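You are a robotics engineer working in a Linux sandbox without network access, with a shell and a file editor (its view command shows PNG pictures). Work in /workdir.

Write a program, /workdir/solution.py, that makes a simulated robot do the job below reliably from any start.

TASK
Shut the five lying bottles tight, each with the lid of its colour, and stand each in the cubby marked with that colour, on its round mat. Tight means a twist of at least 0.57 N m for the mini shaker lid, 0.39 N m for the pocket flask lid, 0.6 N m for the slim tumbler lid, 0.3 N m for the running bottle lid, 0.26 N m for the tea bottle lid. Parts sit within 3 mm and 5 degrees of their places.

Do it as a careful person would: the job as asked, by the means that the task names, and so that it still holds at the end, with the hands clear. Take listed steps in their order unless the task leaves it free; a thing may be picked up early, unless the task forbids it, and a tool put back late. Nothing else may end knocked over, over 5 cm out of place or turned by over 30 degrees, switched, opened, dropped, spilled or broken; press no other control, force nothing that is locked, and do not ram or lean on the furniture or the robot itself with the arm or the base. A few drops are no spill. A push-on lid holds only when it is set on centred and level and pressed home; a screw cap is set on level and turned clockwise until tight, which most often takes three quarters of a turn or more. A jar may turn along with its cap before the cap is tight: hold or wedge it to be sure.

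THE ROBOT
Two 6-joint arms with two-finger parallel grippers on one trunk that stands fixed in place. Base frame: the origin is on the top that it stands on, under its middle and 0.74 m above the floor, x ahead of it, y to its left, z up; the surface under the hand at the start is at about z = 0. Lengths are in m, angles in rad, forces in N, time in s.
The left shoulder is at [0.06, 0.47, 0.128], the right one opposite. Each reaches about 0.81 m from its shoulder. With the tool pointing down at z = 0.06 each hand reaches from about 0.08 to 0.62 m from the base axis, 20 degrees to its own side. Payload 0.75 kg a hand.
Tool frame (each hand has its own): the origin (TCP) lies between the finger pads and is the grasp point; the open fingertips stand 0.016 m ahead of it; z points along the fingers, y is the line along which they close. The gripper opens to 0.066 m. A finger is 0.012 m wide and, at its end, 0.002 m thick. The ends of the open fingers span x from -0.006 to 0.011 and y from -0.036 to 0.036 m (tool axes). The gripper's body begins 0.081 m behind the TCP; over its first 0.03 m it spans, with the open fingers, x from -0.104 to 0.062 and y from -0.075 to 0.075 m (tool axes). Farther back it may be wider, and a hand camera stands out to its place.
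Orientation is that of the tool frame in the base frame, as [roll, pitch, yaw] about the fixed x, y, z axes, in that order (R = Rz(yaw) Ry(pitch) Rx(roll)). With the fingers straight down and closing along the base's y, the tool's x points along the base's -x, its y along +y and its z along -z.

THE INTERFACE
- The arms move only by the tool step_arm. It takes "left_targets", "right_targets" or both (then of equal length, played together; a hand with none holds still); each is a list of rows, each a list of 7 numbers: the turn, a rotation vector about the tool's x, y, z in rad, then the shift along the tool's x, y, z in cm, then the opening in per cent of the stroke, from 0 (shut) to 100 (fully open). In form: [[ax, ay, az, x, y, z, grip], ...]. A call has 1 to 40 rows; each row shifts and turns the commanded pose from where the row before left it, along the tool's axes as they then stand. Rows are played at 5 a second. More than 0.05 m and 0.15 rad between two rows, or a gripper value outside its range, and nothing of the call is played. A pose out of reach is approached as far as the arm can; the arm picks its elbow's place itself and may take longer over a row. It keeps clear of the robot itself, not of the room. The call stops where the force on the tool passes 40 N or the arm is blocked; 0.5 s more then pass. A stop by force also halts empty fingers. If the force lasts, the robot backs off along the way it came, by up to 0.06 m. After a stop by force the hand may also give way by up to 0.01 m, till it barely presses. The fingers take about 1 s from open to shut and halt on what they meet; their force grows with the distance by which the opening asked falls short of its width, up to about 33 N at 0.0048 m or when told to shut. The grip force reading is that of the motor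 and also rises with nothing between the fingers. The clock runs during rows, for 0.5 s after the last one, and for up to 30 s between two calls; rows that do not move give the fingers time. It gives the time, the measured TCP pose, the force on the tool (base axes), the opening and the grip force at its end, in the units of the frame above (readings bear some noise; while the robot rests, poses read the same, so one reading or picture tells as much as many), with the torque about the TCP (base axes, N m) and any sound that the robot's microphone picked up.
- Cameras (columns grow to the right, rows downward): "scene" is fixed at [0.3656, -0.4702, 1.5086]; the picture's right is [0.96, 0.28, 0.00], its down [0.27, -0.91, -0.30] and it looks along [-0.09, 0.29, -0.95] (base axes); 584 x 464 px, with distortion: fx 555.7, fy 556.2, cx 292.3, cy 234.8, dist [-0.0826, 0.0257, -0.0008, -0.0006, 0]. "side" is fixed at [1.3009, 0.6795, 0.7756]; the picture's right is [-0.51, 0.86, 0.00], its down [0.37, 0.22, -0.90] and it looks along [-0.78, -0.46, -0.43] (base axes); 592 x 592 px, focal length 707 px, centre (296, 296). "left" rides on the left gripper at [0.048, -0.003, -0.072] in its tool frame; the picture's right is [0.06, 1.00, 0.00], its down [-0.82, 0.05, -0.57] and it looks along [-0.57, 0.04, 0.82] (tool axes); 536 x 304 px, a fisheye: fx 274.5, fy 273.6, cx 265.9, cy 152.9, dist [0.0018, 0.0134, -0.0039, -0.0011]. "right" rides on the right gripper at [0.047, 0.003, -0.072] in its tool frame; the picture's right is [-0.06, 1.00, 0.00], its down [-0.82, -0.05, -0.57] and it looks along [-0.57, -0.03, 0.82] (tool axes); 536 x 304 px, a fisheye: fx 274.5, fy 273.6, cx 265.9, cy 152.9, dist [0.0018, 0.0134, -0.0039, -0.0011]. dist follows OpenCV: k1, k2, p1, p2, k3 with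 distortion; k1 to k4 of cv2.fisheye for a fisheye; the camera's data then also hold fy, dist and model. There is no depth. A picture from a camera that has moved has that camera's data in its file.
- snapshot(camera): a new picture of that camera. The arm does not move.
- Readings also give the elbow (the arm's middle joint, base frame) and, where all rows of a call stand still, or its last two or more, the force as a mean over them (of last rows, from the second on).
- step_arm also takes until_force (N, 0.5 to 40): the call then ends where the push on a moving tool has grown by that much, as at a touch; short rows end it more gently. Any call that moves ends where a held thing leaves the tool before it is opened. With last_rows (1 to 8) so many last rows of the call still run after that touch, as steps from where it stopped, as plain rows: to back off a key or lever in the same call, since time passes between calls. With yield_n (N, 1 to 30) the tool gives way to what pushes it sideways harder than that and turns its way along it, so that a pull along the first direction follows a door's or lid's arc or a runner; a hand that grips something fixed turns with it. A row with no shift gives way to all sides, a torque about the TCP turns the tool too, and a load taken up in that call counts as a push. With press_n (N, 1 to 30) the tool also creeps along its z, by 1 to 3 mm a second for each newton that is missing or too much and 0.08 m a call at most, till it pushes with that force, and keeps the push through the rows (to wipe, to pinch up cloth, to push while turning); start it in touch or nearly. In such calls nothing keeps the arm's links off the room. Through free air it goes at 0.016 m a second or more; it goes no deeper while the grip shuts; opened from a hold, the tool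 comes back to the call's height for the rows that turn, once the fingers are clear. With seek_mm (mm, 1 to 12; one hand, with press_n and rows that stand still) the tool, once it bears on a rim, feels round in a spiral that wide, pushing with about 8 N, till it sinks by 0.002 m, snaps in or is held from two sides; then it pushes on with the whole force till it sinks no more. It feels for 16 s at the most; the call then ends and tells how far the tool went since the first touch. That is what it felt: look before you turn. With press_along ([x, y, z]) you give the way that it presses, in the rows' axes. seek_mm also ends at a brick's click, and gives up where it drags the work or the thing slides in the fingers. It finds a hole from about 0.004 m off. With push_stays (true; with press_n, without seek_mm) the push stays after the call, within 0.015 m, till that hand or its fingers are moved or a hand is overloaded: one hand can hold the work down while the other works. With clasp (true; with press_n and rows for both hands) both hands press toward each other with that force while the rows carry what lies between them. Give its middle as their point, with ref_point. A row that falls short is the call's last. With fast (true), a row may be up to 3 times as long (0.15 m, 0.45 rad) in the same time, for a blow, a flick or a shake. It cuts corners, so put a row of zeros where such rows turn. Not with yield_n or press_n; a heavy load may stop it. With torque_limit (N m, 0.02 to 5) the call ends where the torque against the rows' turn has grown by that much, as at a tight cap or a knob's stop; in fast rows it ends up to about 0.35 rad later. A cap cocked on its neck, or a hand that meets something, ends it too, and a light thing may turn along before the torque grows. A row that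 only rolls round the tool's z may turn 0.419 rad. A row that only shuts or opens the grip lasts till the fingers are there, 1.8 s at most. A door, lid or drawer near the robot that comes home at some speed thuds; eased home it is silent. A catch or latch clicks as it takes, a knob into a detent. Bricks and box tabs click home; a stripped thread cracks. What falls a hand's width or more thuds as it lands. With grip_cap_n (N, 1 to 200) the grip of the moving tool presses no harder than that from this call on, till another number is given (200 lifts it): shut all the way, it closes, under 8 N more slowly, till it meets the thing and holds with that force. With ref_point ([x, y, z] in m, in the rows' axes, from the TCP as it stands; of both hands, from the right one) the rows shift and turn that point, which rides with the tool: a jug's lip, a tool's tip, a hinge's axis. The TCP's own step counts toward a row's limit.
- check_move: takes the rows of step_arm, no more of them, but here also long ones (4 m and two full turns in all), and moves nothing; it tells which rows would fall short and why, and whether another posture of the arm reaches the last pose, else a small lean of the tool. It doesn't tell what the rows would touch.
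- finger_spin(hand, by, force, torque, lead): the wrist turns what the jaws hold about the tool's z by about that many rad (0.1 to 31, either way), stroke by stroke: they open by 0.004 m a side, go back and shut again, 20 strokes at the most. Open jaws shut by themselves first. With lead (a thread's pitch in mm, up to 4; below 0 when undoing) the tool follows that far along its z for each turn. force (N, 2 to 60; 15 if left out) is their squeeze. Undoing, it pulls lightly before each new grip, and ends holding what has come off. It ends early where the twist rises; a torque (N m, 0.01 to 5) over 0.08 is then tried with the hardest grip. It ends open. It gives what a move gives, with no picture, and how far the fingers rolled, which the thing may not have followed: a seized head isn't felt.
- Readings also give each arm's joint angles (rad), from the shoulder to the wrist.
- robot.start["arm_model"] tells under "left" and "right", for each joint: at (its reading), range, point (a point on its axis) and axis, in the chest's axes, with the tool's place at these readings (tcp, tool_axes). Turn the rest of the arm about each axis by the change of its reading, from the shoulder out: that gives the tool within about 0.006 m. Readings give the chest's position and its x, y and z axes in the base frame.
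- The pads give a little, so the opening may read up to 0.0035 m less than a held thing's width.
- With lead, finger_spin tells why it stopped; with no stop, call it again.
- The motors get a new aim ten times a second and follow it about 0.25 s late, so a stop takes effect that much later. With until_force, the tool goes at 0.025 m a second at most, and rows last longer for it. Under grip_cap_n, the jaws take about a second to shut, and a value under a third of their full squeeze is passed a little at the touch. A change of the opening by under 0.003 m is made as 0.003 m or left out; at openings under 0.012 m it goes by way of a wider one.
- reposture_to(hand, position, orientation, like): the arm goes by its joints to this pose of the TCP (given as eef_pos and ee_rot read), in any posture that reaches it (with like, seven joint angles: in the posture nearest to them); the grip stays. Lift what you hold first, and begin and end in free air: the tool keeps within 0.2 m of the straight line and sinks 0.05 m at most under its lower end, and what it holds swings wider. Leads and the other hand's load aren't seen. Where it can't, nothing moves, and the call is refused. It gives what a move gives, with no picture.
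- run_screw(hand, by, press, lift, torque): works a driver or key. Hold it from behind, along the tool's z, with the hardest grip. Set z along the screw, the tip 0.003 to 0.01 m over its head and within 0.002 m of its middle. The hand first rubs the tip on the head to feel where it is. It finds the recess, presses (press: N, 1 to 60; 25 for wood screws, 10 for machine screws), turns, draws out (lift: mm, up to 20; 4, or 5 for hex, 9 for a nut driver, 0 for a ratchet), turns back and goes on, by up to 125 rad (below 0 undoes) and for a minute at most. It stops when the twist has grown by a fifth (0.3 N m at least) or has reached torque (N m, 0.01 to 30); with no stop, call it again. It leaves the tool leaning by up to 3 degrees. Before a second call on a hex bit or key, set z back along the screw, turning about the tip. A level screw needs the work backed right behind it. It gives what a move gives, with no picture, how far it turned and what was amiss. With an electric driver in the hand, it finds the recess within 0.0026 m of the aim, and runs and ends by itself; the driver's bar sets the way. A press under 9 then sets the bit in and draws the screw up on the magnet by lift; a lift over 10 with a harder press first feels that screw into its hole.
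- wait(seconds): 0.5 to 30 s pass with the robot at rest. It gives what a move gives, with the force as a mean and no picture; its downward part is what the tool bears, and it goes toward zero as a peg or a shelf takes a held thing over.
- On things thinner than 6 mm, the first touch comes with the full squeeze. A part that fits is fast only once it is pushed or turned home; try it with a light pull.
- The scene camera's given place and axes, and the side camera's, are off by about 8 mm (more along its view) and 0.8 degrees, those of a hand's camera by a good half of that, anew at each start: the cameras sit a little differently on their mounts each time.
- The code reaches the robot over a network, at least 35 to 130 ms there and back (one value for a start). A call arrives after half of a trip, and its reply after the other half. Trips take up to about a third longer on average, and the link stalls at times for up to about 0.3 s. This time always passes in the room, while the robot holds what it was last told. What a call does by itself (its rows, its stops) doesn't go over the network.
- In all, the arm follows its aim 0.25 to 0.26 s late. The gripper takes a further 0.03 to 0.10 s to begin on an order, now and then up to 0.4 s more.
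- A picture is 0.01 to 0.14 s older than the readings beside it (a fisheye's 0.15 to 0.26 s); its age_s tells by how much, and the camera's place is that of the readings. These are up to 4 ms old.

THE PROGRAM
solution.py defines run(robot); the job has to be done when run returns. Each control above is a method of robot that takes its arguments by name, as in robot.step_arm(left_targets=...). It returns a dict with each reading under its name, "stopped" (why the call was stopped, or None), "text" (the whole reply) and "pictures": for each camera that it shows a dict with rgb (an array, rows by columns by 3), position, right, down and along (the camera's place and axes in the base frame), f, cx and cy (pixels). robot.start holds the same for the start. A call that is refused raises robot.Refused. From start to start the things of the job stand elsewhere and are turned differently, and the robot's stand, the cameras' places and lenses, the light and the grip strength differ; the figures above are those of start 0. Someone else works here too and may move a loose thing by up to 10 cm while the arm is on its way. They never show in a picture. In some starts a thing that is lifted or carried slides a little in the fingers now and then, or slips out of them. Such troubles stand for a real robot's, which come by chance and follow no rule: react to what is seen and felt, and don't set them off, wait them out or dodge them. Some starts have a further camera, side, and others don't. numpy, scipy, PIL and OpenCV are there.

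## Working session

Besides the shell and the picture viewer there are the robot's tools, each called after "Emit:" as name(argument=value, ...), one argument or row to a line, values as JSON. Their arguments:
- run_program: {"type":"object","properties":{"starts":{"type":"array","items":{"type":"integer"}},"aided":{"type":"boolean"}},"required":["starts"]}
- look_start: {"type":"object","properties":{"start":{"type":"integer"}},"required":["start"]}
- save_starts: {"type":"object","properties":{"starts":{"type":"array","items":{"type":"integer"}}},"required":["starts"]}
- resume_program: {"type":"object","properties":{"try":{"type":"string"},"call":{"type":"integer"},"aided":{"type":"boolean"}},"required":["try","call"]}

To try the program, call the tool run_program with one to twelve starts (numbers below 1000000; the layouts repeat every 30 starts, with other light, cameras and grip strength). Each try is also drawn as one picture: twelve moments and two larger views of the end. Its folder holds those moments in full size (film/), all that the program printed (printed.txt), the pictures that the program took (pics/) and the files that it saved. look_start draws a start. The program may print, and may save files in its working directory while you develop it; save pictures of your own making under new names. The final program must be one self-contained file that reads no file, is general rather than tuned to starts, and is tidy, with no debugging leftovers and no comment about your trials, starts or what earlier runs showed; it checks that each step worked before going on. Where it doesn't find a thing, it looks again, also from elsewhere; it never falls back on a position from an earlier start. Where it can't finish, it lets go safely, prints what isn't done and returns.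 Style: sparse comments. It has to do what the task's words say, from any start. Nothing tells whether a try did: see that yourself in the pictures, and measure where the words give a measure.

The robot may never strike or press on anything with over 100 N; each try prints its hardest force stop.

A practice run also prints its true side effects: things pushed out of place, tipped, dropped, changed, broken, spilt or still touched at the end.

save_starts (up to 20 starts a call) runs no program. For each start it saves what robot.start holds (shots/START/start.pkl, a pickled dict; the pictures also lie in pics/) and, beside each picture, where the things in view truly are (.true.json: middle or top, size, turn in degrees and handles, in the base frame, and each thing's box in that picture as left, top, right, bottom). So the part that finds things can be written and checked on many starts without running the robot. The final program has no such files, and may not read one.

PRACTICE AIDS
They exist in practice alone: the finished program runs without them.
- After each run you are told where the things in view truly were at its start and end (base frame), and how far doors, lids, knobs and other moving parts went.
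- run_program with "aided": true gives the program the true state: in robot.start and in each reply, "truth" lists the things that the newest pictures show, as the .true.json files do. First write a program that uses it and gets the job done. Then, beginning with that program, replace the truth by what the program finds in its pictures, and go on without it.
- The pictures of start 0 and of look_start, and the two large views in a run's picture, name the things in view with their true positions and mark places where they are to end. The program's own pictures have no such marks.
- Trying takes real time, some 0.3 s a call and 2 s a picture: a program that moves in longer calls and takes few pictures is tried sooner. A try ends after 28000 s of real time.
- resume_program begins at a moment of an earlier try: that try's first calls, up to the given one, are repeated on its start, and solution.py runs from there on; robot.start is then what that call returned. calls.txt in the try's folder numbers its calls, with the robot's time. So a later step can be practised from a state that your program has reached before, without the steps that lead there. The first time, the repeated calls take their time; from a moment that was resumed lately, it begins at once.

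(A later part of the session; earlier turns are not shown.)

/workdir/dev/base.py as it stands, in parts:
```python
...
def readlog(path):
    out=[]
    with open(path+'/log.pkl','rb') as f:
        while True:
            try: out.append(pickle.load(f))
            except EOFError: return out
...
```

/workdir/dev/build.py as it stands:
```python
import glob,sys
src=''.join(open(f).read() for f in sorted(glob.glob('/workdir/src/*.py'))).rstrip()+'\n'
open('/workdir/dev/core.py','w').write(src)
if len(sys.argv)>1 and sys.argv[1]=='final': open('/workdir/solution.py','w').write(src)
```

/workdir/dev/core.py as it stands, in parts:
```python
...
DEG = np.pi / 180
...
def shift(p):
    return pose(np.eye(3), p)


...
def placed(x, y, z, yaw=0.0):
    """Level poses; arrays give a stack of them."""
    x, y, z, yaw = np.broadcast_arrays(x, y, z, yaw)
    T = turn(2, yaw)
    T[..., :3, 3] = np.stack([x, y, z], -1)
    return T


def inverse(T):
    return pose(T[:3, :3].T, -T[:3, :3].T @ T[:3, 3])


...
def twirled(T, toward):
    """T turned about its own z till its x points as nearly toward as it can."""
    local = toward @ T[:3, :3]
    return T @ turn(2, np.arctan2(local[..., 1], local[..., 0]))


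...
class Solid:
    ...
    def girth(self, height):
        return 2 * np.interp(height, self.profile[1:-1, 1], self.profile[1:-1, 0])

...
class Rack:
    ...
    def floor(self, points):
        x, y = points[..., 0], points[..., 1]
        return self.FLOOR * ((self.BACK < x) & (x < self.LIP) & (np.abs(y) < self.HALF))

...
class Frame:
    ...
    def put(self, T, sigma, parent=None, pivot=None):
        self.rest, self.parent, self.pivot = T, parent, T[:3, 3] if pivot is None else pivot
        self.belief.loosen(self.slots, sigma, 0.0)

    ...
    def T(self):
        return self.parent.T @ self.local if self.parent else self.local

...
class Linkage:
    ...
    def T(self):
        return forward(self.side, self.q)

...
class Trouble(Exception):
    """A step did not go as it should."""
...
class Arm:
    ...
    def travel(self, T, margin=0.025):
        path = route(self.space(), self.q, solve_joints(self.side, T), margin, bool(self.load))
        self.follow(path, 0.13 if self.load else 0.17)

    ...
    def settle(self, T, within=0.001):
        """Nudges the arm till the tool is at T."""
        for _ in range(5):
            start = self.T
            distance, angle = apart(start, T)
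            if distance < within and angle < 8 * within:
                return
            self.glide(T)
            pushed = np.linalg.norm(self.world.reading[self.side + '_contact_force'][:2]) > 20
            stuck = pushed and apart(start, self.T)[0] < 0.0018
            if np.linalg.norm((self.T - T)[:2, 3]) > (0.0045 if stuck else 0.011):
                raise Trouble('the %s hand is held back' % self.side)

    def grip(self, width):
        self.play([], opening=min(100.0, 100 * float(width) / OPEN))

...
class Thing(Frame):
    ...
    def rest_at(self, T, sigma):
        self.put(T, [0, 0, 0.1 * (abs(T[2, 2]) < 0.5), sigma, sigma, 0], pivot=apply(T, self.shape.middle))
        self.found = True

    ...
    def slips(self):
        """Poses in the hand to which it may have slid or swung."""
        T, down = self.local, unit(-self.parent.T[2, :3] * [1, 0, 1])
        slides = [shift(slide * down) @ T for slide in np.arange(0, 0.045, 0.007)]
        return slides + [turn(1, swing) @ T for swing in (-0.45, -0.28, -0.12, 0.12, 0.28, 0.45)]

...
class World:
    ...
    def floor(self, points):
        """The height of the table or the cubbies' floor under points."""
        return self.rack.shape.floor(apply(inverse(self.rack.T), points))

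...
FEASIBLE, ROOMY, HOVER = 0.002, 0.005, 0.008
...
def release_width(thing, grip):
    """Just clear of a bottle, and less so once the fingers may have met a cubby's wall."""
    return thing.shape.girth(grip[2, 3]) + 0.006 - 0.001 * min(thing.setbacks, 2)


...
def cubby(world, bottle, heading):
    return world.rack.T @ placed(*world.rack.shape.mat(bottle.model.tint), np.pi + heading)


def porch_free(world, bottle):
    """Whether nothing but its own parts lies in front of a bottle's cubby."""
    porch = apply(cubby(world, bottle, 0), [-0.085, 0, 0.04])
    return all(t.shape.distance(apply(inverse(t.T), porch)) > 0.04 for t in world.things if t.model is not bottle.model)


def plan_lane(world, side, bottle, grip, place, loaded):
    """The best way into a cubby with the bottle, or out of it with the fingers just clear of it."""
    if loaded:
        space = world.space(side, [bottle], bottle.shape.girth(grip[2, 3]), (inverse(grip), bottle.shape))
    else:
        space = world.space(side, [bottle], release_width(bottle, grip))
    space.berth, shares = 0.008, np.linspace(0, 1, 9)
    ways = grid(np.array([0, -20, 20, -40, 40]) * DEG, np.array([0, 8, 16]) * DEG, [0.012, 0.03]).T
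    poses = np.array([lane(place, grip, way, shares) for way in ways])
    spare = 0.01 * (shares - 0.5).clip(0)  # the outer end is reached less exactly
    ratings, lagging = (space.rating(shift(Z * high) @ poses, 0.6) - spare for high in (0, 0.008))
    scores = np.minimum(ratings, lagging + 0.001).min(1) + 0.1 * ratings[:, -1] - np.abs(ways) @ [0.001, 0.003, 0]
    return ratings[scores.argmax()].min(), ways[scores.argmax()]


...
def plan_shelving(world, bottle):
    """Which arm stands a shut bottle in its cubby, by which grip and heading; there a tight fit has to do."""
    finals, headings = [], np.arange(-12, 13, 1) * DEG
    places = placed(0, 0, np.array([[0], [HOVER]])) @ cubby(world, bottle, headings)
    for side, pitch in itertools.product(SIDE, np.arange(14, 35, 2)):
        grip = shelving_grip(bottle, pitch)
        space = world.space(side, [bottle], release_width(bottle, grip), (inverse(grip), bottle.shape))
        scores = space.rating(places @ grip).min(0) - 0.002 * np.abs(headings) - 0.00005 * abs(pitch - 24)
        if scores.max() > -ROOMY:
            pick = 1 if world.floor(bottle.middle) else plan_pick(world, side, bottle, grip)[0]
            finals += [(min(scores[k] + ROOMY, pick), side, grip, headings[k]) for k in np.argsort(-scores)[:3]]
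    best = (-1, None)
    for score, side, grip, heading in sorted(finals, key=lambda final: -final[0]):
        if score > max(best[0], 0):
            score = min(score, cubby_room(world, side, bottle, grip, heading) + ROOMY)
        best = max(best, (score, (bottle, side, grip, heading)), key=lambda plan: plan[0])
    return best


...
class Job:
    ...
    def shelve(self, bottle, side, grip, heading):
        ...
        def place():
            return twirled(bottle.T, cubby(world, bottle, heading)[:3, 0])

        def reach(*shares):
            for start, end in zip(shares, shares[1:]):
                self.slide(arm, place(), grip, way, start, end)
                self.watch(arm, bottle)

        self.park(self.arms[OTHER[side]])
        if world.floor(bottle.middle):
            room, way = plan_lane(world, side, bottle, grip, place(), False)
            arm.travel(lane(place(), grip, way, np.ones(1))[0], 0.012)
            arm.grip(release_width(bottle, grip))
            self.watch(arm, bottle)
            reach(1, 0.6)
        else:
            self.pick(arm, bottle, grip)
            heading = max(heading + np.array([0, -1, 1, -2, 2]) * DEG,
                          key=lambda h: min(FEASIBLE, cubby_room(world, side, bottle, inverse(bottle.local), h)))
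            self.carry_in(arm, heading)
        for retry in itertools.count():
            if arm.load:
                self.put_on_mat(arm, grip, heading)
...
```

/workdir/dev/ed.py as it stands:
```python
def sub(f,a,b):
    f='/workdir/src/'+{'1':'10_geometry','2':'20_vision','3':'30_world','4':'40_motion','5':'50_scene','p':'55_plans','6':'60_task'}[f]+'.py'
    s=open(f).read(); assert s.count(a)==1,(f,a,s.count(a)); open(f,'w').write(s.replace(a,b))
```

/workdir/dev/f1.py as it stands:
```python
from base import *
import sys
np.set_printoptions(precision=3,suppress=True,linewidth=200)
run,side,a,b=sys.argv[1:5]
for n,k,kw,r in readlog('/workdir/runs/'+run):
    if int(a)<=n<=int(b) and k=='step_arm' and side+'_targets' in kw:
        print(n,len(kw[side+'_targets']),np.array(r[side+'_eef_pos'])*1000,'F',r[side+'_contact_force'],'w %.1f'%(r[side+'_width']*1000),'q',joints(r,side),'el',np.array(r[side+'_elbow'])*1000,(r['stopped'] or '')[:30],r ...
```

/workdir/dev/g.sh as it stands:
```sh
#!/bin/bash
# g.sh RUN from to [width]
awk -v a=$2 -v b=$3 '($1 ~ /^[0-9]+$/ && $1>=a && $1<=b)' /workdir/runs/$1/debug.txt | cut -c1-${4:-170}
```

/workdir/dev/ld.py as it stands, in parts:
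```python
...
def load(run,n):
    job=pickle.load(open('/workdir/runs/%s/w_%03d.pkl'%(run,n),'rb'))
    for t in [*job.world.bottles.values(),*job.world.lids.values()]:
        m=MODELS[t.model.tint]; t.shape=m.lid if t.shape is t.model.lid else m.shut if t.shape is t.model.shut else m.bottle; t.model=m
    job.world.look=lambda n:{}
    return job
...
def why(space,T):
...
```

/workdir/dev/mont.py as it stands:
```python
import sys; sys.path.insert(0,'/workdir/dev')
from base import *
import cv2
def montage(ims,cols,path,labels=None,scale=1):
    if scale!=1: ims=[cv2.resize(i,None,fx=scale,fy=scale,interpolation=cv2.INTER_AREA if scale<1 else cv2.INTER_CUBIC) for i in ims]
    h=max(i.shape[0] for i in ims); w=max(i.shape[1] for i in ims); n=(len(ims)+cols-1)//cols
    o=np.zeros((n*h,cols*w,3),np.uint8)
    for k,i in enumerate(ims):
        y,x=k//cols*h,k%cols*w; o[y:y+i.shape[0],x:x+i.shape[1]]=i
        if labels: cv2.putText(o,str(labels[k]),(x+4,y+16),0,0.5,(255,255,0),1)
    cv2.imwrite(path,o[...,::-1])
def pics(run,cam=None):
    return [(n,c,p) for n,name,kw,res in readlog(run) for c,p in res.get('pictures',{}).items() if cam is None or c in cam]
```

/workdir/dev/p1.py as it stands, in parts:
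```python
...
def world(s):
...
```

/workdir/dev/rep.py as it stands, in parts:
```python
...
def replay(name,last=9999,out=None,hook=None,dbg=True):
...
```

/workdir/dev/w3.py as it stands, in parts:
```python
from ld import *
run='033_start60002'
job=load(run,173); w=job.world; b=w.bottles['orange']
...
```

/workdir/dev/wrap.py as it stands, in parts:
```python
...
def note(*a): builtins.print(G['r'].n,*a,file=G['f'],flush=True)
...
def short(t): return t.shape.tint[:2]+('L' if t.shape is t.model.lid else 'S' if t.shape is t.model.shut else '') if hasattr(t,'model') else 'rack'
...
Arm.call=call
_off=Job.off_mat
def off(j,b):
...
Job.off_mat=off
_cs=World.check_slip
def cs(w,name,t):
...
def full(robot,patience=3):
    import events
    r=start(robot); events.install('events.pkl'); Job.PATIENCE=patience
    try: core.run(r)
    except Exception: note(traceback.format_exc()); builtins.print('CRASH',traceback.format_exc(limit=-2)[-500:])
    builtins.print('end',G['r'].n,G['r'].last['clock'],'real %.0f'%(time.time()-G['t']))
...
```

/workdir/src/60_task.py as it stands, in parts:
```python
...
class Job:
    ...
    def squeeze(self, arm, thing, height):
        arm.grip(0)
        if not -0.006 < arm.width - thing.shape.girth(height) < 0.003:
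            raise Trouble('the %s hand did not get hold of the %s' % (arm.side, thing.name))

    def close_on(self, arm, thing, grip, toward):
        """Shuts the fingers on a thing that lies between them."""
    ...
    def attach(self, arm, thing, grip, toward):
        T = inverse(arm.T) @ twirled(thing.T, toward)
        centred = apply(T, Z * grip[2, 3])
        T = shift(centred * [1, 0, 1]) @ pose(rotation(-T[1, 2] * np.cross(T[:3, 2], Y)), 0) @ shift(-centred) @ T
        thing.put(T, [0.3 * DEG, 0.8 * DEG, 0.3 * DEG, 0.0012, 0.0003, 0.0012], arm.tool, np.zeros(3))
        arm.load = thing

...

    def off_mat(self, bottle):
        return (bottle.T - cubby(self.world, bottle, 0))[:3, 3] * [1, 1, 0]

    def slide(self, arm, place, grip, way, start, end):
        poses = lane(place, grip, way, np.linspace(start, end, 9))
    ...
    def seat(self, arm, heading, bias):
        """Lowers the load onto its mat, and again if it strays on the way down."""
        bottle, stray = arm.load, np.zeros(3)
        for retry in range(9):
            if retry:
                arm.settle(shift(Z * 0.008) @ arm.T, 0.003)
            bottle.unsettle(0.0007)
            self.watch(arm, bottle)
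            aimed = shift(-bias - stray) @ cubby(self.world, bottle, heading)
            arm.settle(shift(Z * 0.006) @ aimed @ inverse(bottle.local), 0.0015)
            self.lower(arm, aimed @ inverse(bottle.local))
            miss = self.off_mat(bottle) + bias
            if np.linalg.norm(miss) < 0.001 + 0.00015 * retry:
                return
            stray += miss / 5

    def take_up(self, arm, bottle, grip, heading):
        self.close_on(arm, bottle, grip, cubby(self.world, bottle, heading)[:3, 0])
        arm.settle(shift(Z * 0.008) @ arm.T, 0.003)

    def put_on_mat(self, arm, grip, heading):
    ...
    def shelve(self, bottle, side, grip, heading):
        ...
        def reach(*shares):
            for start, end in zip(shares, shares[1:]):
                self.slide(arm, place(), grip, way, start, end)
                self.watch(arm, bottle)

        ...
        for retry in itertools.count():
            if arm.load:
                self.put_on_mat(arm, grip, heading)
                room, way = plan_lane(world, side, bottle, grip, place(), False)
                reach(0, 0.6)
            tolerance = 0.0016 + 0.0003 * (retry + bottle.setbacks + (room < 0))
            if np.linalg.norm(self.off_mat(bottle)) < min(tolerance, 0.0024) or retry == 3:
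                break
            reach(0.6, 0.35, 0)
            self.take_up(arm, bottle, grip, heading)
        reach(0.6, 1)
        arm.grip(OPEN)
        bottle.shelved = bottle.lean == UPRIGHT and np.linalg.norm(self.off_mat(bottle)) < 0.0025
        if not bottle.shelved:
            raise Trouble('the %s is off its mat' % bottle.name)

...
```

```bash
cd /workdir/dev; sh g.sh 034_start60029 518 590 170 | grep -v Traceback; python3 f1.py 034_start60029 right 545 580 | cut -c1-150
```

```text
518 > set_on right gr grL
520 look right d0.4 gr*:19/0(1,-2,1) grL*:56/1(-1,-1,-1) 
521   glide r [-0.1  0.2 -0.4  0.   0.2 -0.2] q3 0.68
522 look right d0.5 rack:14/0 gr*:21/0(1,-3,1) grL*:39/0(-1,-1,0) 
523   glide r [ 0.9  0.2 -0.6 -0.1  0.1 -0.1] q3 0.66
524   glide r [ 1.5  1.  -1.1  0.1 -0.3 -0.1] q3 0.67
525   glide r [-0.6 -0.9 -0.7 -0.1 -0.1 -0.1] q3 0.69
526   glide r [-1.1 -0.3 -0.6  0.   0.1 -0. ] q3 0.69
527   glide r [-0.6  0.3  2.3 -0.2  0.2  0.2] q3 0.65
528 look right d0.4 rack:15/0 gr*:22/0(1,-4,2|2d) grL*:38/0(-0,-2,0) 
529   glide r [ 1.   1.1 -5.   0.1  0.1  0.1] q3 0.67
530   glide r [-1.1 -0.7  2.  -0.4 -0.1  0.1] q3 0.64
531   glide r [-0.2  2.   2.   0.4 -0.3  0.2] q3 0.64
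532   glide r [-1.1  0.6 -1.2 -0.1  0.1  0.2] q3 0.66
533   glide r [-0.4  0.5  0.4  0.1 -0.1  0.1] q3 0.66
534   glide r [ 0.3 -1.1  0.1  0.2 -0.1  0.1] q3 0.75
534 > screw right grS
536   glide r [-0.5 -0.4  0.1 -0.1  0.1 -0.1] q3 0.78
538   glide r [ 0.2  0.1  1.4  0.2 -0.2  0.2] q3 0.78
540   roll 0.35 of 3.15 {'torque_limit': 0.15} STOP tw -0.17 hw 45.9 turned 0.0 
541   roll -0.33 of -0.34 {}  tw -0.39 hw 45.9 turned 0.3 
543   glide r [ 0.6 -0.9  4.9  0.3 -0.   0.1] q3 0.79
544   glide r [-1.1 -0.6 -3.3 -0.3  0.1  0.4] q3 0.82
545   glide r [-1.8 -0.8  0.2 -0.4  0.3  0.2] q3 0.80
548   roll 3.12 of 3.14 {'torque_limit': 0.15}  tw 0.24 hw 45.9 turned 0.0 
550   glide r [ 3.4 -3.1  1.3 -0.2 -0.1 -0.7] q3 0.83
551   glide r [ 3.4 -2.8  1.  -0.1 -0.1 -0.6] q3 0.83
552   glide r [ 1.4 -1.7 -3.2  0.  -0.1 -0.3] q3 0.86
553   glide r [-1.8 -1.2  1.5 -0.1  0.2  0.2] q3 0.84
555   glide r [ 0.4  0.7 -0.5 -0.3  0.   0.2] q3 0.84
557   roll 2.22 of 3.14 {'torque_limit': 0.15} STOP tw -0.23 hw 46.2 turned 3.1 
559   glide r [-14.3   9.3   0.4   0.2   0.6   2.4] q3 0.79
559 Setback: the right hand is held back
559 > let_go
559 > free_hand right
560   glide r [12.9 -7.7  3.2  0.6 -0.7 -1.4] q3 0.41
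560 > free_hand left
562   glide l [-0.4  0.1 -8.5  0.7 -0.  -0.2] q3 1.58
563 > put_aside left
563 > stand left
566 look left d0.0 grS*:4/65(-16,17,-2|6d) 
567 look left d0.0 grS*:4/65(-16,17,-2|6d) 
567 Setback: the running bottle is not where it should be
567 > free_hand left
568 > put_aside left
568 > stand left
570 look left d0.0 grS*:4/65(-17,17,-1|6d) 
571 look left d0.0 grS*:4/65(-17,16,-1|6d) 
571 Setback: the running bottle is not where it should be
571 > free_hand left
572 > put_down_here left
573   event None stopped in row 8 (left hand): the force on the tool changed by as much as was asked; the commanded pose now lies on the row's line, as far along as the t
573 Setback: the left arm was stopped: stopped in row 8 (left hand): the force on the tool changed by as much as was asked; the commanded pose now lies on the row's line,
573 > release left
575   glide l [-1.6  0.2  1.  -0.  -0.4 -0. ] q3 1.96
577 > survey
578 look scene d1.0 pi:51/0(-5,-1,-0) grS:21/0(6,1,-0) piL:27/0(-1,-1,0) 
580 look left d0.0  
582 look left d0.2 grS:14/3(6,2,-0) 
584 look left d0.8 rack:152/0 pi:17/5(-6,1,-0) piL:24/0(-0,-1,0) 
587 look right d0.2 rack:9/0 pi:47/1(-6,0,-0) piL:18/0(-0,-1,0) 
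589 look right d0.4 pi:52/0(-6,-0,-0) 
545 3 [394.5 -57.4 168.7] F [-6.2, -7.1, -2.1] w 65.7 q [ 0.929  0.646  0.806 -0.103  1.665 -0.71 ] el [ 197.1 -287.   331.9]  
546 2 [394.6 -57.3 168.8] F [-5.5, -7.3, -2.1] w 65.7 q [ 0.929  0.646  0.806 -0.103  1.665 -0.71 ] el [ 197.1 -287.   331.9]  
547 2 [395.5 -56.4 169.2] F [5.0, 5.4, 1.3] w 42.6 q [ 0.927  0.646  0.805 -0.103  1.658 -0.71 ] el [ 197.  -287.9  332. ]  
548 26 [385.4 -47.6 168.2] F [10.8, 19.4, 4.6] w 42.9 q [ 0.948  0.639  0.819 -0.089  1.642  2.428] el [ 192.1 -286.   332.9]  
549 2 [391.4 -54.4 168.2] F [6.1, 8.4, 1.3] w 65.7 q [ 0.934  0.639  0.82  -0.098  1.649  2.429] el [ 195.1 -287.9  333. ]  
550 3 [399.2 -59.2 167.9] F [12.0, 15.3, 3.9] w 65.7 q [ 0.925  0.634  0.831 -0.117  1.635  2.429] el [ 196.  -290.1  334.2]  
551 3 [399.1 -58.9 167.6] F [9.5, 11.8, 2.6] w 65.7 q [ 0.925  0.634  0.834 -0.115  1.632  2.429] el [ 195.9 -290.1  335. ]  
552 3 [397.  -57.7 163.4] F [10.9, 15.7, 3.1] w 65.7 q [ 0.929  0.628  0.855 -0.113  1.614  2.429] el [ 194.9 -289.8  336. ]  
553 3 [393.5 -57.2 168.1] F [-9.4, -13.4, -4.2] w 65.7 q [ 0.932  0.628  0.84  -0.11   1.635  2.424] el [ 194.1 -290.1  336. ]  
554 10 [394.  -55.6 168.3] F [-0.8, -0.8, 0.8] w 65.7 q [ 0.934  0.634  0.829 -0.108  1.639 -0.705] el [ 194.  -288.8  334. ]  
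555 3 [393.8 -57.1 165.8] F [11.5, 15.1, 4.4] w 65.7 q [ 0.934  0.628  0.846 -0.113  1.63  -0.707] el [ 194.1 -289.   335.9]  
556 2 [394.4 -57.5 164.2] F [5.2, 6.4, 0.1] w 39.9 q [ 0.934  0.628  0.855 -0.115  1.621 -0.707] el [ 194.  -289.9  336. ]  
557 26 [378.2 -41.3 164.4] F [0.2, 1.3, -0.3] w 39.9 q [ 0.969  0.623  0.862 -0.098  1.6    1.546] el [ 187.1 -286.   336.9] stopped in row 20 (right 
558 2 [380.3 -44.4 164.6] F [8.7, 11.0, 4.5] w 65.3 q [ 0.962  0.621  0.862 -0.098  1.606  1.534] el [ 188.1 -286.9  337. ]  
559 5 [382.  -46.6 166.9] F [-15.3, -14.4, -8.3] w 65.3 q [ 0.953  0.656  0.794 -0.089  1.672  1.484] el [ 193.  -282.   329.8]  
560 9 [394.9 -54.2 220.1] F [5.1, 6.7, 4.5] w 66.0 q [ 0.927  0.754  0.431 -0.096  1.922  1.471] el [ 209.1 -271.1  305.9]  
563 21 [ 275.3 -555.3  296.5] F [5.5, 0.4, 6.0] w 66.0 q [-0.328 -0.414  1.752 -0.058  1.775 -0.384] el [  -3.  -448.9  426.9]  
```

```bash
cd /workdir/dev; sh g.sh 034_start60029 496 518 170 | grep -v Traceback; python3 f1.py 034_start60029 right 533 544 | cut -c1-150;  python3 f1.py 034_start60029 left 508 517 | cut -c1-150; grep -h 'roll' ../runs/034_start600{11,12,13}/debug.txt | grep -v 'hw 5' | head -12; cat mz.py | head -20; python3 mz.py 034_start60029/515,034_start60029/520,034_start60029/528,034_start60029/566 2 1 1
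```

```text
496 look left d1.2 gr:94/1(6,-1,-1) 
497   glide l [-2.6 -0.6 -3.3 -0.   0.6  0.2] q3 2.14
498 look left d0.6 gr:54/6(6,-0,-1) 
498 > close_on left gr
499   glide l [-2.6 -0.5 -3.1  0.1  0.7 -0.1] q3 2.14
500   glide l [-1.5  0.3 -1.1 -0.2  0.3 -0.2] q3 2.14
501   glide l [-0.4  0.3 -0.5 -0.2  0.1 -0.2] q3 2.14
503   glide l [ 0.1  0.2 -0.3  0.1 -0.2  0. ] q3 2.11
504 look left d0.0 gr*:77/3(6,1,-1) 
504 > stand left
506   slip gr [2.2 0.7]
506 look left d0.0 gr*:73/0(-1,1,0) 
506 > lower left
507   glide l [ 1.6  0.4  1.6  0.2 -0.4  0. ] q3 1.37
508   glide l [-0.  -0.7  0.3 -0.3 -0.2  0. ] q3 1.38
509   glide l [-0.7 -0.7 -0.9 -0.1  0.2 -0.2] q3 1.38
510   glide l [-0.7 -0.4 -1.   0.1  0.2 -0.2] q3 1.38
511   glide l [ 0.6 -0.7  3.7 -0.7  0.   0.1] q3 1.38
511 > release left
513 look left d0.7 gr:76/6(-1,-1,0) 
513 > close_on left gr
514   glide l [-0.7  1.6 -3.3  0.   0.  -0.1] q3 1.36
515   glide l [ 0.5 -0.3 -2.2  0.3  0.4  0.2] q3 1.35
516   glide l [ 0.8 -0.3 -0.7  0.1  0.2  0.3] q3 1.35
517   glide l [-0.1 -0.4  0.  -0.1 -0.2 -0.1] q3 1.35
518 > set_on right gr grL
533 3 [398.3 -54.4 186.2] F [12.6, 17.1, 6.3] w 42.6 q [ 0.923  0.691  0.665 -0.099  1.758  1.208] el [ 203.1 -281.   320.9]  
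534 7 [399.5 -56.3 172. ] F [11.5, 15.3, 4.3] w 42.6 q [ 0.92   0.668  0.756 -0.098  1.689  1.208] el [ 201.  -285.1  327. ]  
535 2 [398.9 -57.3 171.8] F [4.9, 6.8, 2.4] w 65.7 q [ 0.92   0.668  0.756 -0.098  1.695  1.206] el [ 201.  -285.1  327. ]  
536 3 [396.3 -57.4 168.8] F [11.6, 17.2, 3.9] w 65.7 q [ 0.92   0.656  0.787 -0.089  1.677  1.211] el [ 199.2 -287.   330.1]  
537 7 [395.8 -59.6 169.1] F [-0.7, 1.3, -1.9] w 65.7 q [ 0.92   0.653  0.791 -0.093  1.684 -0.709] el [ 199.2 -287.   330.1]  
538 3 [397.5 -57.1 170.4] F [-7.1, -8.7, -3.3] w 65.7 q [ 0.92   0.653  0.789 -0.091  1.672 -0.721] el [ 199.2 -287.   330.1]  
539 2 [398.2 -56.  170.5] F [1.7, 3.5, 0.7] w 42.6 q [ 0.92   0.654  0.785 -0.091  1.665 -0.723] el [ 199.2 -287.   330.1]  
540 26 [395.5 -55.4 169.2] F [-1.9, -2.2, -0.5] w 42.6 q [ 0.92   0.653  0.789 -0.079  1.669 -0.374] el [ 199.2 -287.   330.1] stopped in row 4 (right
541 4 [398.3 -56.  170.2] F [8.2, 11.0, 4.7] w 42.6 q [ 0.92   0.653  0.787 -0.091  1.665 -0.71 ] el [ 199.2 -287.   330.1]  
542 2 [395.9 -54.8 170. ] F [7.1, 11.7, 1.8] w 65.7 q [ 0.92   0.653  0.787 -0.079  1.667 -0.712] el [ 199.2 -287.   330.1]  
543 3 [397.1 -57.5 173.5] F [11.9, 15.7, 4.5] w 65.7 q [ 0.923  0.642  0.796 -0.101  1.665 -0.712] el [ 197.  -288.9  331.8]  
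544 3 [395.3 -57.2 165.3] F [4.8, 7.6, 4.2] w 65.7 q [ 0.929  0.642  0.824 -0.106  1.646 -0.712] el [ 196.1 -288.2  333.3]  
508 4 [406.9 -57.1 122.3] F [-2.7, 2.1, 2.3] w 50.8 q [ 0.719  0.752  1.377  1.778  1.031 -2.147] el [246.9 306.  306. ]  
509 4 [406.2 -57.1 117.2] F [-1.8, 1.2, 2.9] w 50.8 q [ 0.719  0.763  1.377  1.778  1.037 -2.15 ] el [248. 305. 304.]  
510 4 [406.3 -56.8 113. ] F [-2.4, 2.0, 2.0] w 50.8 q [ 0.719  0.77   1.379  1.78   1.037 -2.155] el [248.9 304.1 302. ]  
511 4 [407.7 -57.  110.7] F [-1.4, 0.8, 4.6] w 50.8 q [ 0.719  0.778  1.379  1.801  1.042 -2.18 ] el [250.1 302.9 300. ]  
512 2 [408.9 -57.2 109.7] F [4.7, -4.2, -0.9] w 65.7 q [ 0.719  0.778  1.379  1.803  1.033 -2.183] el [250.9 303.  300. ]  
514 4 [406.1 -61.6 102.5] F [-8.7, 8.6, 3.2] w 65.7 q [ 0.73   0.784  1.367  1.766  1.005 -2.14 ] el [249.1 301.1 297.9]  
515 3 [407.3 -63.6 103.8] F [-0.8, 1.5, -4.0] w 65.7 q [ 0.733  0.785  1.358  1.759  0.997 -2.121] el [249.1 300.  298.1]  
516 3 [407.7 -63.6 105.6] F [9.1, -6.9, -5.1] w 65.7 q [ 0.733  0.782  1.358  1.765  0.997 -2.126] el [249. 300. 299.]  
517 3 [406.7 -63.7 106.5] F [4.7, -6.4, -4.6] w 65.7 q [ 0.733  0.782  1.358  1.763  1.002 -2.133] el [249. 300. 299.]  
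77   roll 3.14 of 3.14 {'torque_limit': 0.15}  tw 0.13 hw 47.7 turned 0.0 
81   roll 3.12 of 3.13 {'torque_limit': 0.15}  tw 0.16 hw 47.7 turned 3.1 
85   roll 2.92 of 3.14 {'torque_limit': 0.15} STOP tw -0.43 hw 47.7 turned 6.3 
90   roll 0.06 of 0.30 {'torque_limit': 0.312} STOP tw -0.02 hw 47.7 turned 9.2 
91   roll 0.04 of 0.07 {}  tw 0.56 hw 47.7 turned 9.2 
215   roll 3.12 of 3.14 {'torque_limit': 0.15}  tw 0.19 hw 43.7 turned 0.0 
220   roll 3.14 of 3.15 {'torque_limit': 0.15}  tw 0.18 hw 43.7 turned 3.1 
227   roll 2.90 of 3.14 {'torque_limit': 0.15} STOP tw -0.37 hw 42.9 turned 6.3 
232   roll 0.11 of 0.30 {'torque_limit': 0.46799999999999997} STOP tw -0.01 hw 42.5 turned 9.2 
233   roll 0.04 of 0.07 {}  tw 0.62 hw 42.5 turned 9.2 
72   roll 3.14 of 3.15 {'torque_limit': 0.15}  tw 0.12 hw 43.9 turned 0.0 
79   roll 3.14 of 3.14 {'torque_limit': 0.15}  tw 0.13 hw 43.9 turned 3.1 
from mont import *
import sys,os
# mz.py run/n[:x0:y0:x1:y1],... cols scale gamma
cols=int(sys.argv[2]); sc=float(sys.argv[3]); gam=float(sys.argv[4]) if len(sys.argv)>4 else .7
ims=[];names=[];cache={}
for spec in sys.argv[1].split(','):
    if '/' in spec: run,spec=spec.split('/')
    if run not in cache: cache={run:{n:p['rgb'] for n,c,p in pics('/workdir/runs/'+run)}}
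    n,*b=map(int,spec.split(':')); x0,y0,x1,y1=b or (0,0,999,999)
    im=cache[run][n][y0:y1,x0:x1]; im=(255*(im/255.)**gam).astype(np.uint8)
    im=cv2.resize(im,None,fx=sc,fy=sc,interpolation=cv2.INTER_CUBIC)
    f='/workdir/runs/%s/dbg_%03d.npy'%(run,n)
    if os.path.exists(f) and len(sys.argv)<=5:
        for x,y,k in np.load(f): cv2.circle(im,(int((x+.5-x0)*sc),int((y+.5-y0)*sc)),1,[(90,90,255),(0,255,0),(255,0,0)][int(k)],-1)
    ims.append(im); names.append('%s %d'%(run[-2:],n))
montage(ims,cols,'/workdir/pics/m.png',names)Traceback (most recent call last):
  File "/workdir/dev/mz.py", line 10, in <module>
    im=cache[run][n][y0:y1,x0:x1]; im=(255*(im/255.)**gam).astype(np.uint8)
       ~~~~~~~~~~^^^
KeyError: 515
```

```bash
cd /workdir/dev; python3 mz.py 034_start60029/513,034_start60029/520,034_start60029/528,034_start60029/566 2 1 1; python3 - <<'E'
from base import readlog
for n,k,kw,r in readlog('/workdir/runs/034_start60029'):
    if k=='snapshot' and 505<n<580:
        print(n,[(t['name'][8:],[round(1000*c) for c in t['centre']],t['tilt'],t['yaw']) for t in r.get('truth',[]) if 'running' in t['name']])
E
```

```text
506 [('bottle', [403, -56, 104], 0, -10.0), ('bottle lid', [425, -299, 190], 1, 85.0)]
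513 [('bottle', [401, -63, 79], 0, -10.0), ('bottle lid', [425, -299, 191], 1, 85.0)]
520 [('bottle', [401, -63, 79], 0, -10.0), ('bottle lid', [389, -102, 188], 0, 65.0)]
522 [('bottle', [401, -63, 79], 0, -10.0), ('bottle lid', [400, -63, 185], 1, 65.0)]
528 [('bottle', [401, -63, 79], 0, -10.0), ('bottle lid', [398, -61, 185], 1, 65.0)]
566 [('bottle', [241, 559, 104], 7, -152.0), ('bottle lid', [232, 564, 187], 7, 5.0)]
567 [('bottle', [241, 559, 104], 7, -152.0), ('bottle lid', [232, 564, 187], 7, 5.0)]
570 [('bottle', [240, 560, 105], 6, -152.0), ('bottle lid', [232, 565, 188], 6, 5.0)]
571 [('bottle', [240, 561, 105], 6, -152.0), ('bottle lid', [232, 565, 188], 6, 5.0)]
578 [('bottle', [248, 557, 79], 0, -153.0), ('bottle lid', [248, 557, 163], 0, 4.0)]
```

View /workdir/pics/m.png

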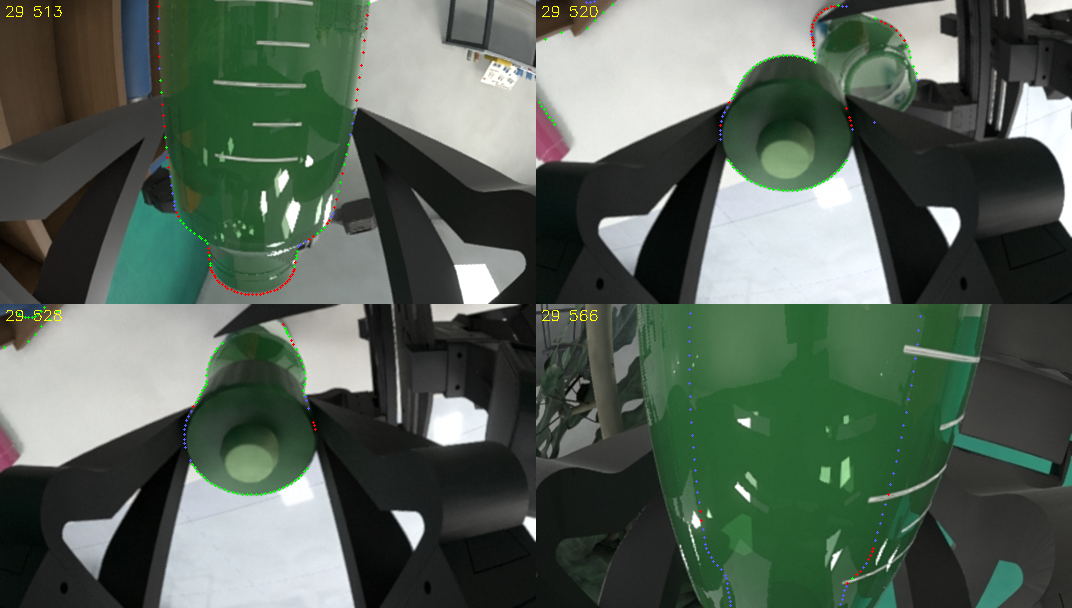

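```bash
cd /workdir/dev; cat > w5.py <<'E'
from ld import *
job=load('033_start60002',173); w=job.world
for rx,ry in ((.2135,0),(.2135,.05),(.1635,0)):
  w.rack.put(shift([rx,ry,0]),np.zeros(6))
  for tint,b in w.bottles.items():
    for t in [*w.bottles.values(),*w.lids.values()]: t.found=False
    b.shape=b.model.shut; b.rest_at(cubby(w,b,0),0)
    s,(_,side,g,h)=plan_shelving(w,b)
    sp=w.space(side,[b],release_width(b,g))
    print(rx,ry,tint,side,'%.1f pitch %.0f head %.0f'%(s*1000,np.arcsin(-g[2,2])/DEG,h/DEG),why(sp,cubby(w,b,h)@g))
b=w.bottles['orange']; w.rack.put(shift([.2135,0,0]),np.zeros(6))
for d in ((0,.005),(0,-.005),(-.005,0),(.005,0),(-.008,.008),(0,.015)):
    for t in [*w.bottles.values(),*w.lids.values()]: t.found=False
    b.rest_at(shift([*d,0])@cubby(w,b,0),0); s,p=plan_shelving(w,b)
    if p: _,side,g,h=p; print(d,side,'%.1f pitch %.0f head %.0f'%(s*1000,np.arcsin(-g[2,2])/DEG,h/DEG),why(w.space(side,[b],release_width(b,g)),twirled(b.T,cubby(w,b,h)[:3,0])@g))
    else: print(d,None)
E
OMP_NUM_THREADS=1 python3 w5.py > /tmp/before.txt; cat > e1.py <<'E'
from ed import sub
sub('6','''        self.close_on(arm, bottle, grip, cubby(self.world, bottle, heading)[:3, 0])
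        arm.settle(shift(Z * 0.008) @ arm.T, 0.003)
''','''        """Shuts the fingers right where they are, since open they may touch a wall."""
        self.squeeze(arm, bottle, grip[2, 3])
        self.attach(arm, bottle, grip, cubby(self.world, bottle, heading)[:3, 0])
        arm.settle(shift(Z * 0.008) @ arm.T, 0.004)
''')
sub('6','reach(0.6, 0.35, 0)','reach(0.6, 0.35, 0.03)')
sub('4','''                raise Trouble('the %s hand is held back' % self.side)
''','''                raise Trouble('the %s hand is held back' % self.side)
            if stuck:
                return
''')
sub('p','''    """The best way into a cubby with the bottle, or out of it with the fingers just clear of it."""
    if loaded:
        space = world.space(side, [bottle], bottle.shape.girth(grip[2, 3]), (inverse(grip), bottle.shape))
    else:
        space = world.space(side, [bottle], release_width(bottle, grip))
''','''    """The best way into a cubby with the bottle, or out of it without."""
    space = world.space(side, [bottle], bottle.shape.girth(grip[2, 3]), loaded and (inverse(grip), bottle.shape))
''')
sub('p','''    places = placed(0, 0, np.array([[0], [HOVER]])) @ cubby(world, bottle, headings)
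''','''    offsets = np.array([0 * Z, HOVER * Z] + [off_mat(world, bottle)] * bool(world.floor(bottle.middle)))
    places = placed(*offsets.T[..., None]) @ cubby(world, bottle, headings)
''')
sub('p','space = world.space(side, [bottle], release_width(bottle, grip), (inverse(grip), bottle.shape))','space = world.space(side, [bottle], bottle.shape.girth(grip[2, 3]), (inverse(grip), bottle.shape))')
sub('p','''def porch_free(''','''def off_mat(world, bottle):
    return (bottle.T - cubby(world, bottle, 0))[:3, 3] * [1, 1, 0]


def porch_free(''')
sub('6','''    def off_mat(self, bottle):
        return (bottle.T - cubby(self.world, bottle, 0))[:3, 3] * [1, 1, 0]

''','')
sub('5','''        return slides + [turn''','''        slides += [shift(-depth * Z) @ T for depth in (0.012, 0.024)]
        return slides + [turn''')
E
python3 e1.py; sed -i 's/self\.off_mat(bottle)/off_mat(self.world, bottle)/' ../src/60_task.py; grep -n off_mat ../src/*.py; python3 build.py; OMP_NUM_THREADS=1 python3 w5.py > /tmp/after.txt; paste -d'\n' /tmp/before.txt /tmp/after.txt; cat r1.py
```

```text
../src/55_plans.py:96:def off_mat(world, bottle):
../src/55_plans.py:127:    offsets = np.array([0 * Z, HOVER * Z] + [off_mat(world, bottle)] * bool(world.floor(bottle.middle)))
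../src/60_task.py:358:            miss = off_mat(self.world, bottle) + bias
../src/60_task.py:378:            miss = off_mat(self.world, bottle)
../src/60_task.py:412:            if np.linalg.norm(off_mat(self.world, bottle)) < min(tolerance, 0.0024) or retry == 3:
../src/60_task.py:418:        bottle.shelved = bottle.lean == UPRIGHT and np.linalg.norm(off_mat(self.world, bottle)) < 0.0025
0.2135 0 pink left 7.3 pitch 24 head 0 up 59.9 fore 40.9 hand 13.6 fing 2.3 q3 1.45 q5 1.97
0.2135 0 pink left 10.3 pitch 24 head 0 up 59.9 fore 40.9 hand 13.6 fing 2.3 q3 1.45 q5 1.97
0.2135 0 blue right 11.1 pitch 24 head 0 up 104.6 fore 60.2 hand 9.2 fing 6.1 q3 1.84 q5 1.99
0.2135 0 blue right 14.0 pitch 22 head 0 up 102.2 fore 58.6 hand 12.3 fing 6.1 q3 1.83 q5 2.01
0.2135 0 cream left 7.6 pitch 24 head 0 up 98.8 fore 51.5 hand 20.9 fing 2.6 q3 1.86 q5 1.93
0.2135 0 cream left 10.6 pitch 24 head 0 up 98.8 fore 51.5 hand 20.9 fing 2.6 q3 1.86 q5 1.93
0.2135 0 green right 8.6 pitch 24 head 0 up 60.2 fore 41.5 hand 12.9 fing 3.6 q3 1.45 q5 1.98
0.2135 0 green right 11.6 pitch 24 head 0 up 60.2 fore 41.5 hand 12.9 fing 3.6 q3 1.45 q5 1.98
0.2135 0 orange right 5.5 pitch 28 head -5 up 1.5 fore 5.5 hand 4.7 fing 1.4 q3 0.86 q5 1.96
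0.2135 0 orange left 7.3 pitch 28 head 6 up 4.3 fore 8.2 hand 4.7 fing 0.6 q3 0.89 q5 1.94
0.2135 0.05 pink left 7.3 pitch 24 head 0 up 40.3 fore 50.3 hand 13.6 fing 2.3 q3 1.63 q5 1.96
0.2135 0.05 pink left 10.3 pitch 24 head 0 up 40.3 fore 50.3 hand 13.6 fing 2.3 q3 1.63 q5 1.96
0.2135 0.05 blue right 11.1 pitch 24 head 0 up 126.0 fore 57.0 hand 9.2 fing 6.1 q3 1.70 q5 1.99
0.2135 0.05 blue right 14.0 pitch 22 head 0 up 122.2 fore 55.6 hand 12.3 fing 6.1 q3 1.70 q5 2.01
0.2135 0.05 cream left 7.5 pitch 24 head 0 up 68.6 fore 53.7 hand 20.9 fing 2.5 q3 1.96 q5 1.94
0.2135 0.05 cream left 10.5 pitch 24 head 0 up 68.6 fore 53.7 hand 20.9 fing 2.5 q3 1.96 q5 1.94
0.2135 0.05 green right 8.6 pitch 24 head 0 up 50.1 fore 28.8 hand 12.9 fing 3.6 q3 1.23 q5 2.00
0.2135 0.05 green right 11.6 pitch 24 head 0 up 50.1 fore 28.8 hand 12.9 fing 3.6 q3 1.23 q5 2.00
0.2135 0.05 orange left 7.9 pitch 28 head 1 up 3.6 fore 26.7 hand 4.9 fing 4.0 q3 1.11 q5 1.97
0.2135 0.05 orange left 8.7 pitch 26 head 4 up 4.9 fore 27.5 hand 8.2 fing 2.0 q3 1.16 q5 1.94
0.1635 0 pink left 7.3 pitch 24 head 0 up 64.2 fore 57.8 hand 13.6 fing 2.3 q3 1.63 q5 1.87
0.1635 0 pink left 10.3 pitch 24 head 0 up 64.2 fore 57.8 hand 13.6 fing 2.3 q3 1.63 q5 1.87
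0.1635 0 blue right 11.1 pitch 24 head 0 up 100.4 fore 71.1 hand 9.2 fing 6.1 q3 2.01 q5 1.90
0.1635 0 blue right 14.0 pitch 22 head 0 up 98.6 fore 69.9 hand 12.3 fing 6.1 q3 2.01 q5 1.92
0.1635 0 cream left 7.5 pitch 24 head 0 up 95.7 fore 63.2 hand 20.9 fing 2.5 q3 2.03 q5 1.85
0.1635 0 cream left 10.5 pitch 24 head 0 up 95.7 fore 63.2 hand 20.9 fing 2.5 q3 2.03 q5 1.85
0.1635 0 green right 8.6 pitch 24 head 0 up 64.5 fore 58.4 hand 12.9 fing 3.6 q3 1.63 q5 1.87
0.1635 0 green right 11.6 pitch 24 head 0 up 64.5 fore 58.4 hand 12.9 fing 3.6 q3 1.63 q5 1.87
0.1635 0 orange right 9.5 pitch 24 head 0 up 4.8 fore 17.5 hand 11.8 fing 4.6 q3 0.98 q5 1.95
0.1635 0 orange right 11.2 pitch 24 head -1 up 7.1 fore 19.3 hand 11.8 fing 4.0 q3 1.01 q5 1.93
(0, 0.005) right 5.5 pitch 28 head -5 up -2.9 fore 1.2 hand 4.7 fing 2.1 q3 0.82 q5 1.96
(0, 0.005) right 6.2 pitch 28 head -7 up 3.0 fore 6.9 hand 4.6 fing 3.2 q3 0.88 q5 1.92
(0, -0.005) right 5.5 pitch 28 head -5 up 5.7 fore 9.4 hand 4.7 fing -3.4 q3 0.90 q5 1.95
(0, -0.005) left 6.2 pitch 28 head 7 up 3.0 fore 6.9 hand 4.6 fing 3.2 q3 0.88 q5 1.92
(-0.005, 0) right 5.5 pitch 28 head -5 up 4.3 fore 8.4 hand 0.4 fing 1.1 q3 0.89 q5 1.94
(-0.005, 0) left 6.8 pitch 26 head 7 up 7.1 fore 9.1 hand 3.7 fing -0.4 q3 0.94 q5 1.92
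(0.005, 0) right 5.5 pitch 28 head -5 up -1.3 fore 2.8 hand 9.4 fing 1.9 q3 0.83 q5 1.97
(0.005, 0) left 6.6 pitch 26 head 7 up 2.0 fore 4.2 hand 12.6 fing 0.6 q3 0.88 q5 1.95
(-0.008, 0.008) right 5.5 pitch 28 head -5 up -1.0 fore 3.5 hand -2.0 fing -0.9 q3 0.85 q5 1.95
(-0.008, 0.008) right 6.1 pitch 24 head -8 up 2.5 fore 3.0 hand 4.6 fing 1.1 q3 0.92 q5 1.91
(0, 0.015) right 5.5 pitch 28 head -5 up -12.7 fore -8.2 hand 4.7 fing -7.9 q3 0.73 q5 1.98
(0, 0.015) right 3.3 pitch 24 head -11 up 1.4 fore 1.9 hand 10.9 fing -2.7 q3 0.90 q5 1.88
from rep import *
for spec in sys.argv[1].split(','):
    run,n=spec.split(':'); replay(run,int(n),sys.stdout)
```

```bash
cd /workdir/dev; cat > e1.py <<'E'
from ed import sub
sub('6','''            room, way = plan_lane(world, side, bottle, grip, place(), False)
            arm.travel(''','''            way = plan_lane(world, side, bottle, grip, place(), False)[1]
            arm.travel(''')
sub('6','''                room, way = plan_lane(world, side, bottle, grip, place(), False)
                reach(0, 0.6)
            tolerance = 0.0016 + 0.0003 * (retry + bottle.setbacks + (room < 0))
            if np.linalg.norm(off_mat(self.world, bottle)) < min(tolerance, 0.0024) or retry == 3:
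''','''                way = plan_lane(world, side, bottle, grip, place(), False)[1]
                reach(0, 0.6)
            tolerance = min(0.0018 + 0.0003 * (retry + bottle.setbacks), 0.0024)
            if np.linalg.norm(off_mat(world, bottle)) < tolerance or retry == 3:
''')
sub('6','np.linalg.norm(off_mat(self.world, bottle)) < 0.0025','np.linalg.norm(off_mat(world, bottle)) < 0.0025')
s=open('wrap.py').read()
a=s.index('_off=Job.off_mat'); b=s.index('_cs=World')
s=s[:a]+'''_off=core.off_mat
def off(w,b):
    import sys
    d=_off(w,b)
    if sys._getframe(1).f_code.co_name!='plan_shelving': note('  off',short(b),'held'*bool(b.parent),(d[:2]*1000).round(1))
    return d
core.off_mat=off
'''+s[b:]
open('wrap.py','w').write(s)
E
python3 e1.py; python3 build.py; cat rep.py
```

```text
"""open-loop replay of a run's events with the present vision code"""
import core,pickle,sys,collections,time
from core import *
from base import readlog
np.set_printoptions(precision=1,suppress=True,linewidth=200)
LIDH={'pink':.029,'blue':.0325,'cream':.027,'green':.0347,'orange':.0285}
def short(t): return t.shape.tint[:2]+('L' if t.shape is t.model.lid else 'S' if t.shape is t.model.shut else '') if hasattr(t,'model') else 'rack'
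def centre(t): return apply(t.T,Z*(LIDH[t.model.tint] if t.shape is t.model.lid else t.model.bottle.height)/2)
def events(run):
    out=[]
    with open(run+'/events.pkl','rb') as f:
        while True:
            try: out.append(pickle.load(f))
            except EOFError: return out
def replay(name,last=9999,out=None,hook=None,dbg=True):
    run='/workdir/runs/'+name; L={n:res for n,k,kw,res in readlog(run)}
    class R: start=L[0]; Refused=KeyError
    job=Job(R()); w=job.world; Arm.grip=lambda s,width:None; truth={t['name']:t for t in L[0].get('truth',[])}; rec=[]; lids=dict(w.lids)
    for e in events(run):
        if e[0]=='flags':
            for k,(shut,shelved) in e[1].items():
                b=w.bottles[k]; b.shelved=shelved
                if shut and b.shape is not b.model.shut:
                    b.shape=b.model.shut; l=w.lids[k]; l.found=False
                    for a in w.arms.values():
                        if a.load is l: a.load=None
            continue
        kind,n=e[:2]
        if n>last: break
        if kind=='call':
            class Rb:
                def go(s): return L[n]
            w.robot=Rb(); w.arms[e[2]].call('go',e[3])
        elif kind=='snap':
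            w.views[e[2]]=View(L[n]['pictures'][e[2]],w.views[e[2]].white); truth={t['name']:t for t in L[n].get('truth',[])}
        elif kind=='find_rack': w.find_rack(e[2])
        elif kind=='attach':
            t=(lids if e[3][1] else w.bottles)[e[3][0]]; t.found=True; job.attach(w.arms[e[2]],t,e[4],e[5])
        elif kind=='release':
            if w.arms[e[2]].load: job.release(w.arms[e[2]],sigma=.003 if name<'019' else e[3])
        elif kind=='centre': w.centre(w.arms[e[2]].tool if e[2] in SIDE else lids[e[2][0]],w.bottles[e[3][0]],*e[4:])
        elif kind=='unsettle': (lids if e[2][1] else w.bottles)[e[2][0]].unsettle(e[3])
        elif kind=='study':
            if hook: hook(n,e[2],w,truth)
            S=w.study(e[2]); p=w.rack.T[:2,3]; gauge=np.r_[p-[min((.1635,.2135),key=lambda v:abs(v-p[0])),min((0,.05),key=lambda v:abs(v-p[1]))],0]; o=[]
            for t,x in S.items():
                if x.support+x.against<8: continue
                tr=truth.get(getattr(t,'name',0)); s=''
                if tr and t.found:
                    d=(apply(inverse(w.rack.T),centre(t))+np.r_[p,0]-gauge-tr['centre'])*1000; tilt=angle_between(t.T[:3,2],Z)/DEG-tr['tilt']
                    s='(%.0f,%.0f,%.0f'%tuple(d)+('|%.0f)'%tilt if abs(tilt)>1.2 else ')'); rec.append((name,n,e[2],short(t),bool(t.parent),x.support,x.against,x.count,*d,tilt,tr['centre'][0]-(p-gauge[:2])[0]<.02 and abs(tr['centre'][1])<.36,tr['tilt'],t.shelved))
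                o.append('%s%s:%d/%d%s'%(short(t),'*'*bool(t.parent),x.support,x.against,s))
            if out: print(n,'look',e[2],*o,*['MISS '+short(t) for t in w.wanted if not t.found],file=out,flush=True)
            if S and dbg: np.save(run+'/dbg_%03d.npy'%n,np.vstack([np.c_[x.pixels,np.where(x.sure<.3,0,1+(np.abs(x.miss)>2.4*x.noise))] for x in S.values()]))
    return job,rec
def summary(rec):
    G=collections.defaultdict(list)
    for r in rec:
        if r[2] in SIDE and r[7]>40 and not r[14] and not (r[0]=='018_start4' and r[3]=='blS'): G[(r[3],'hand' if r[4] else 'cubby' if r[12] else 'lying' if r[13]>45 else 'table')].append(r[5:12])
    for k in sorted(G,key=lambda k:(k[1],k[0])):
        a=np.array(G[k],float); r=np.hypot(a[:,3],a[:,4])
        print('%-4s%-6s n%3d sup %.2f ag %.2f worst ag/sup %.2f  xy med %.1f p90 %.1f max %.1f  z %.1f+-%.1f tilt rms %.1f max %.1f'%(*k,len(a),(a[:,0]/a[:,2]).mean(),(a[:,1]/a[:,2]).mean(),(a[:,1]/(a[:,0]+5)).max(),np.median(r),np.percentile(r,90),r.max(),np.median(a[:,5]),a[:,5].std(),np.sqrt((a[:,6]**2).mean()),np.abs(a[:,6]).max()))
def one(name): return replay(name,out=open('/workdir/runs/%s/rep.txt'%name,'w'))[1]
if __name__=='__main__':
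    from multiprocessing import Pool
    t0=time.time(); rec=sum(Pool(2).map(one,sys.argv[1].split(','),1),[]); pickle.dump(rec,open('/tmp/rec.pkl','wb')); summary(rec); print('t',time.time()-t0)
```

```bash
cd /workdir/dev; OMP_NUM_THREADS=1 timeout 560 python3 - <<'E' 2>&1 | tail -8
from rep import *
replay('034_start60029',572,sys.stdout,dbg=False)
E
cat > /workdir/solution.py <<'E'
import sys; sys.path.insert(0,'/workdir/dev')
from wrap import *
def run(robot): full(robot,4)
E
```

```text
513 look left gr:75/5(-0,1,-0)
520 look right gr*:23/0(-0,-0,1) grL*:56/1(-0,1,-0)
522 look right rack:14/0 gr*:21/0(-0,-0,1|1) grL*:39/0(-1,0,-1)
528 look right rack:15/0 gr*:22/0(-0,-0,2|2) grL*:39/0(0,-0,-1)
566 look left grS*:4/65(-19,9,-1|-6)
567 look left grS*:3/65(-19,9,-1|-6)
570 look left grS*:3/66(-20,10,-1|-6)
571 look left grS*:3/65(-20,9,-1|-6)
```

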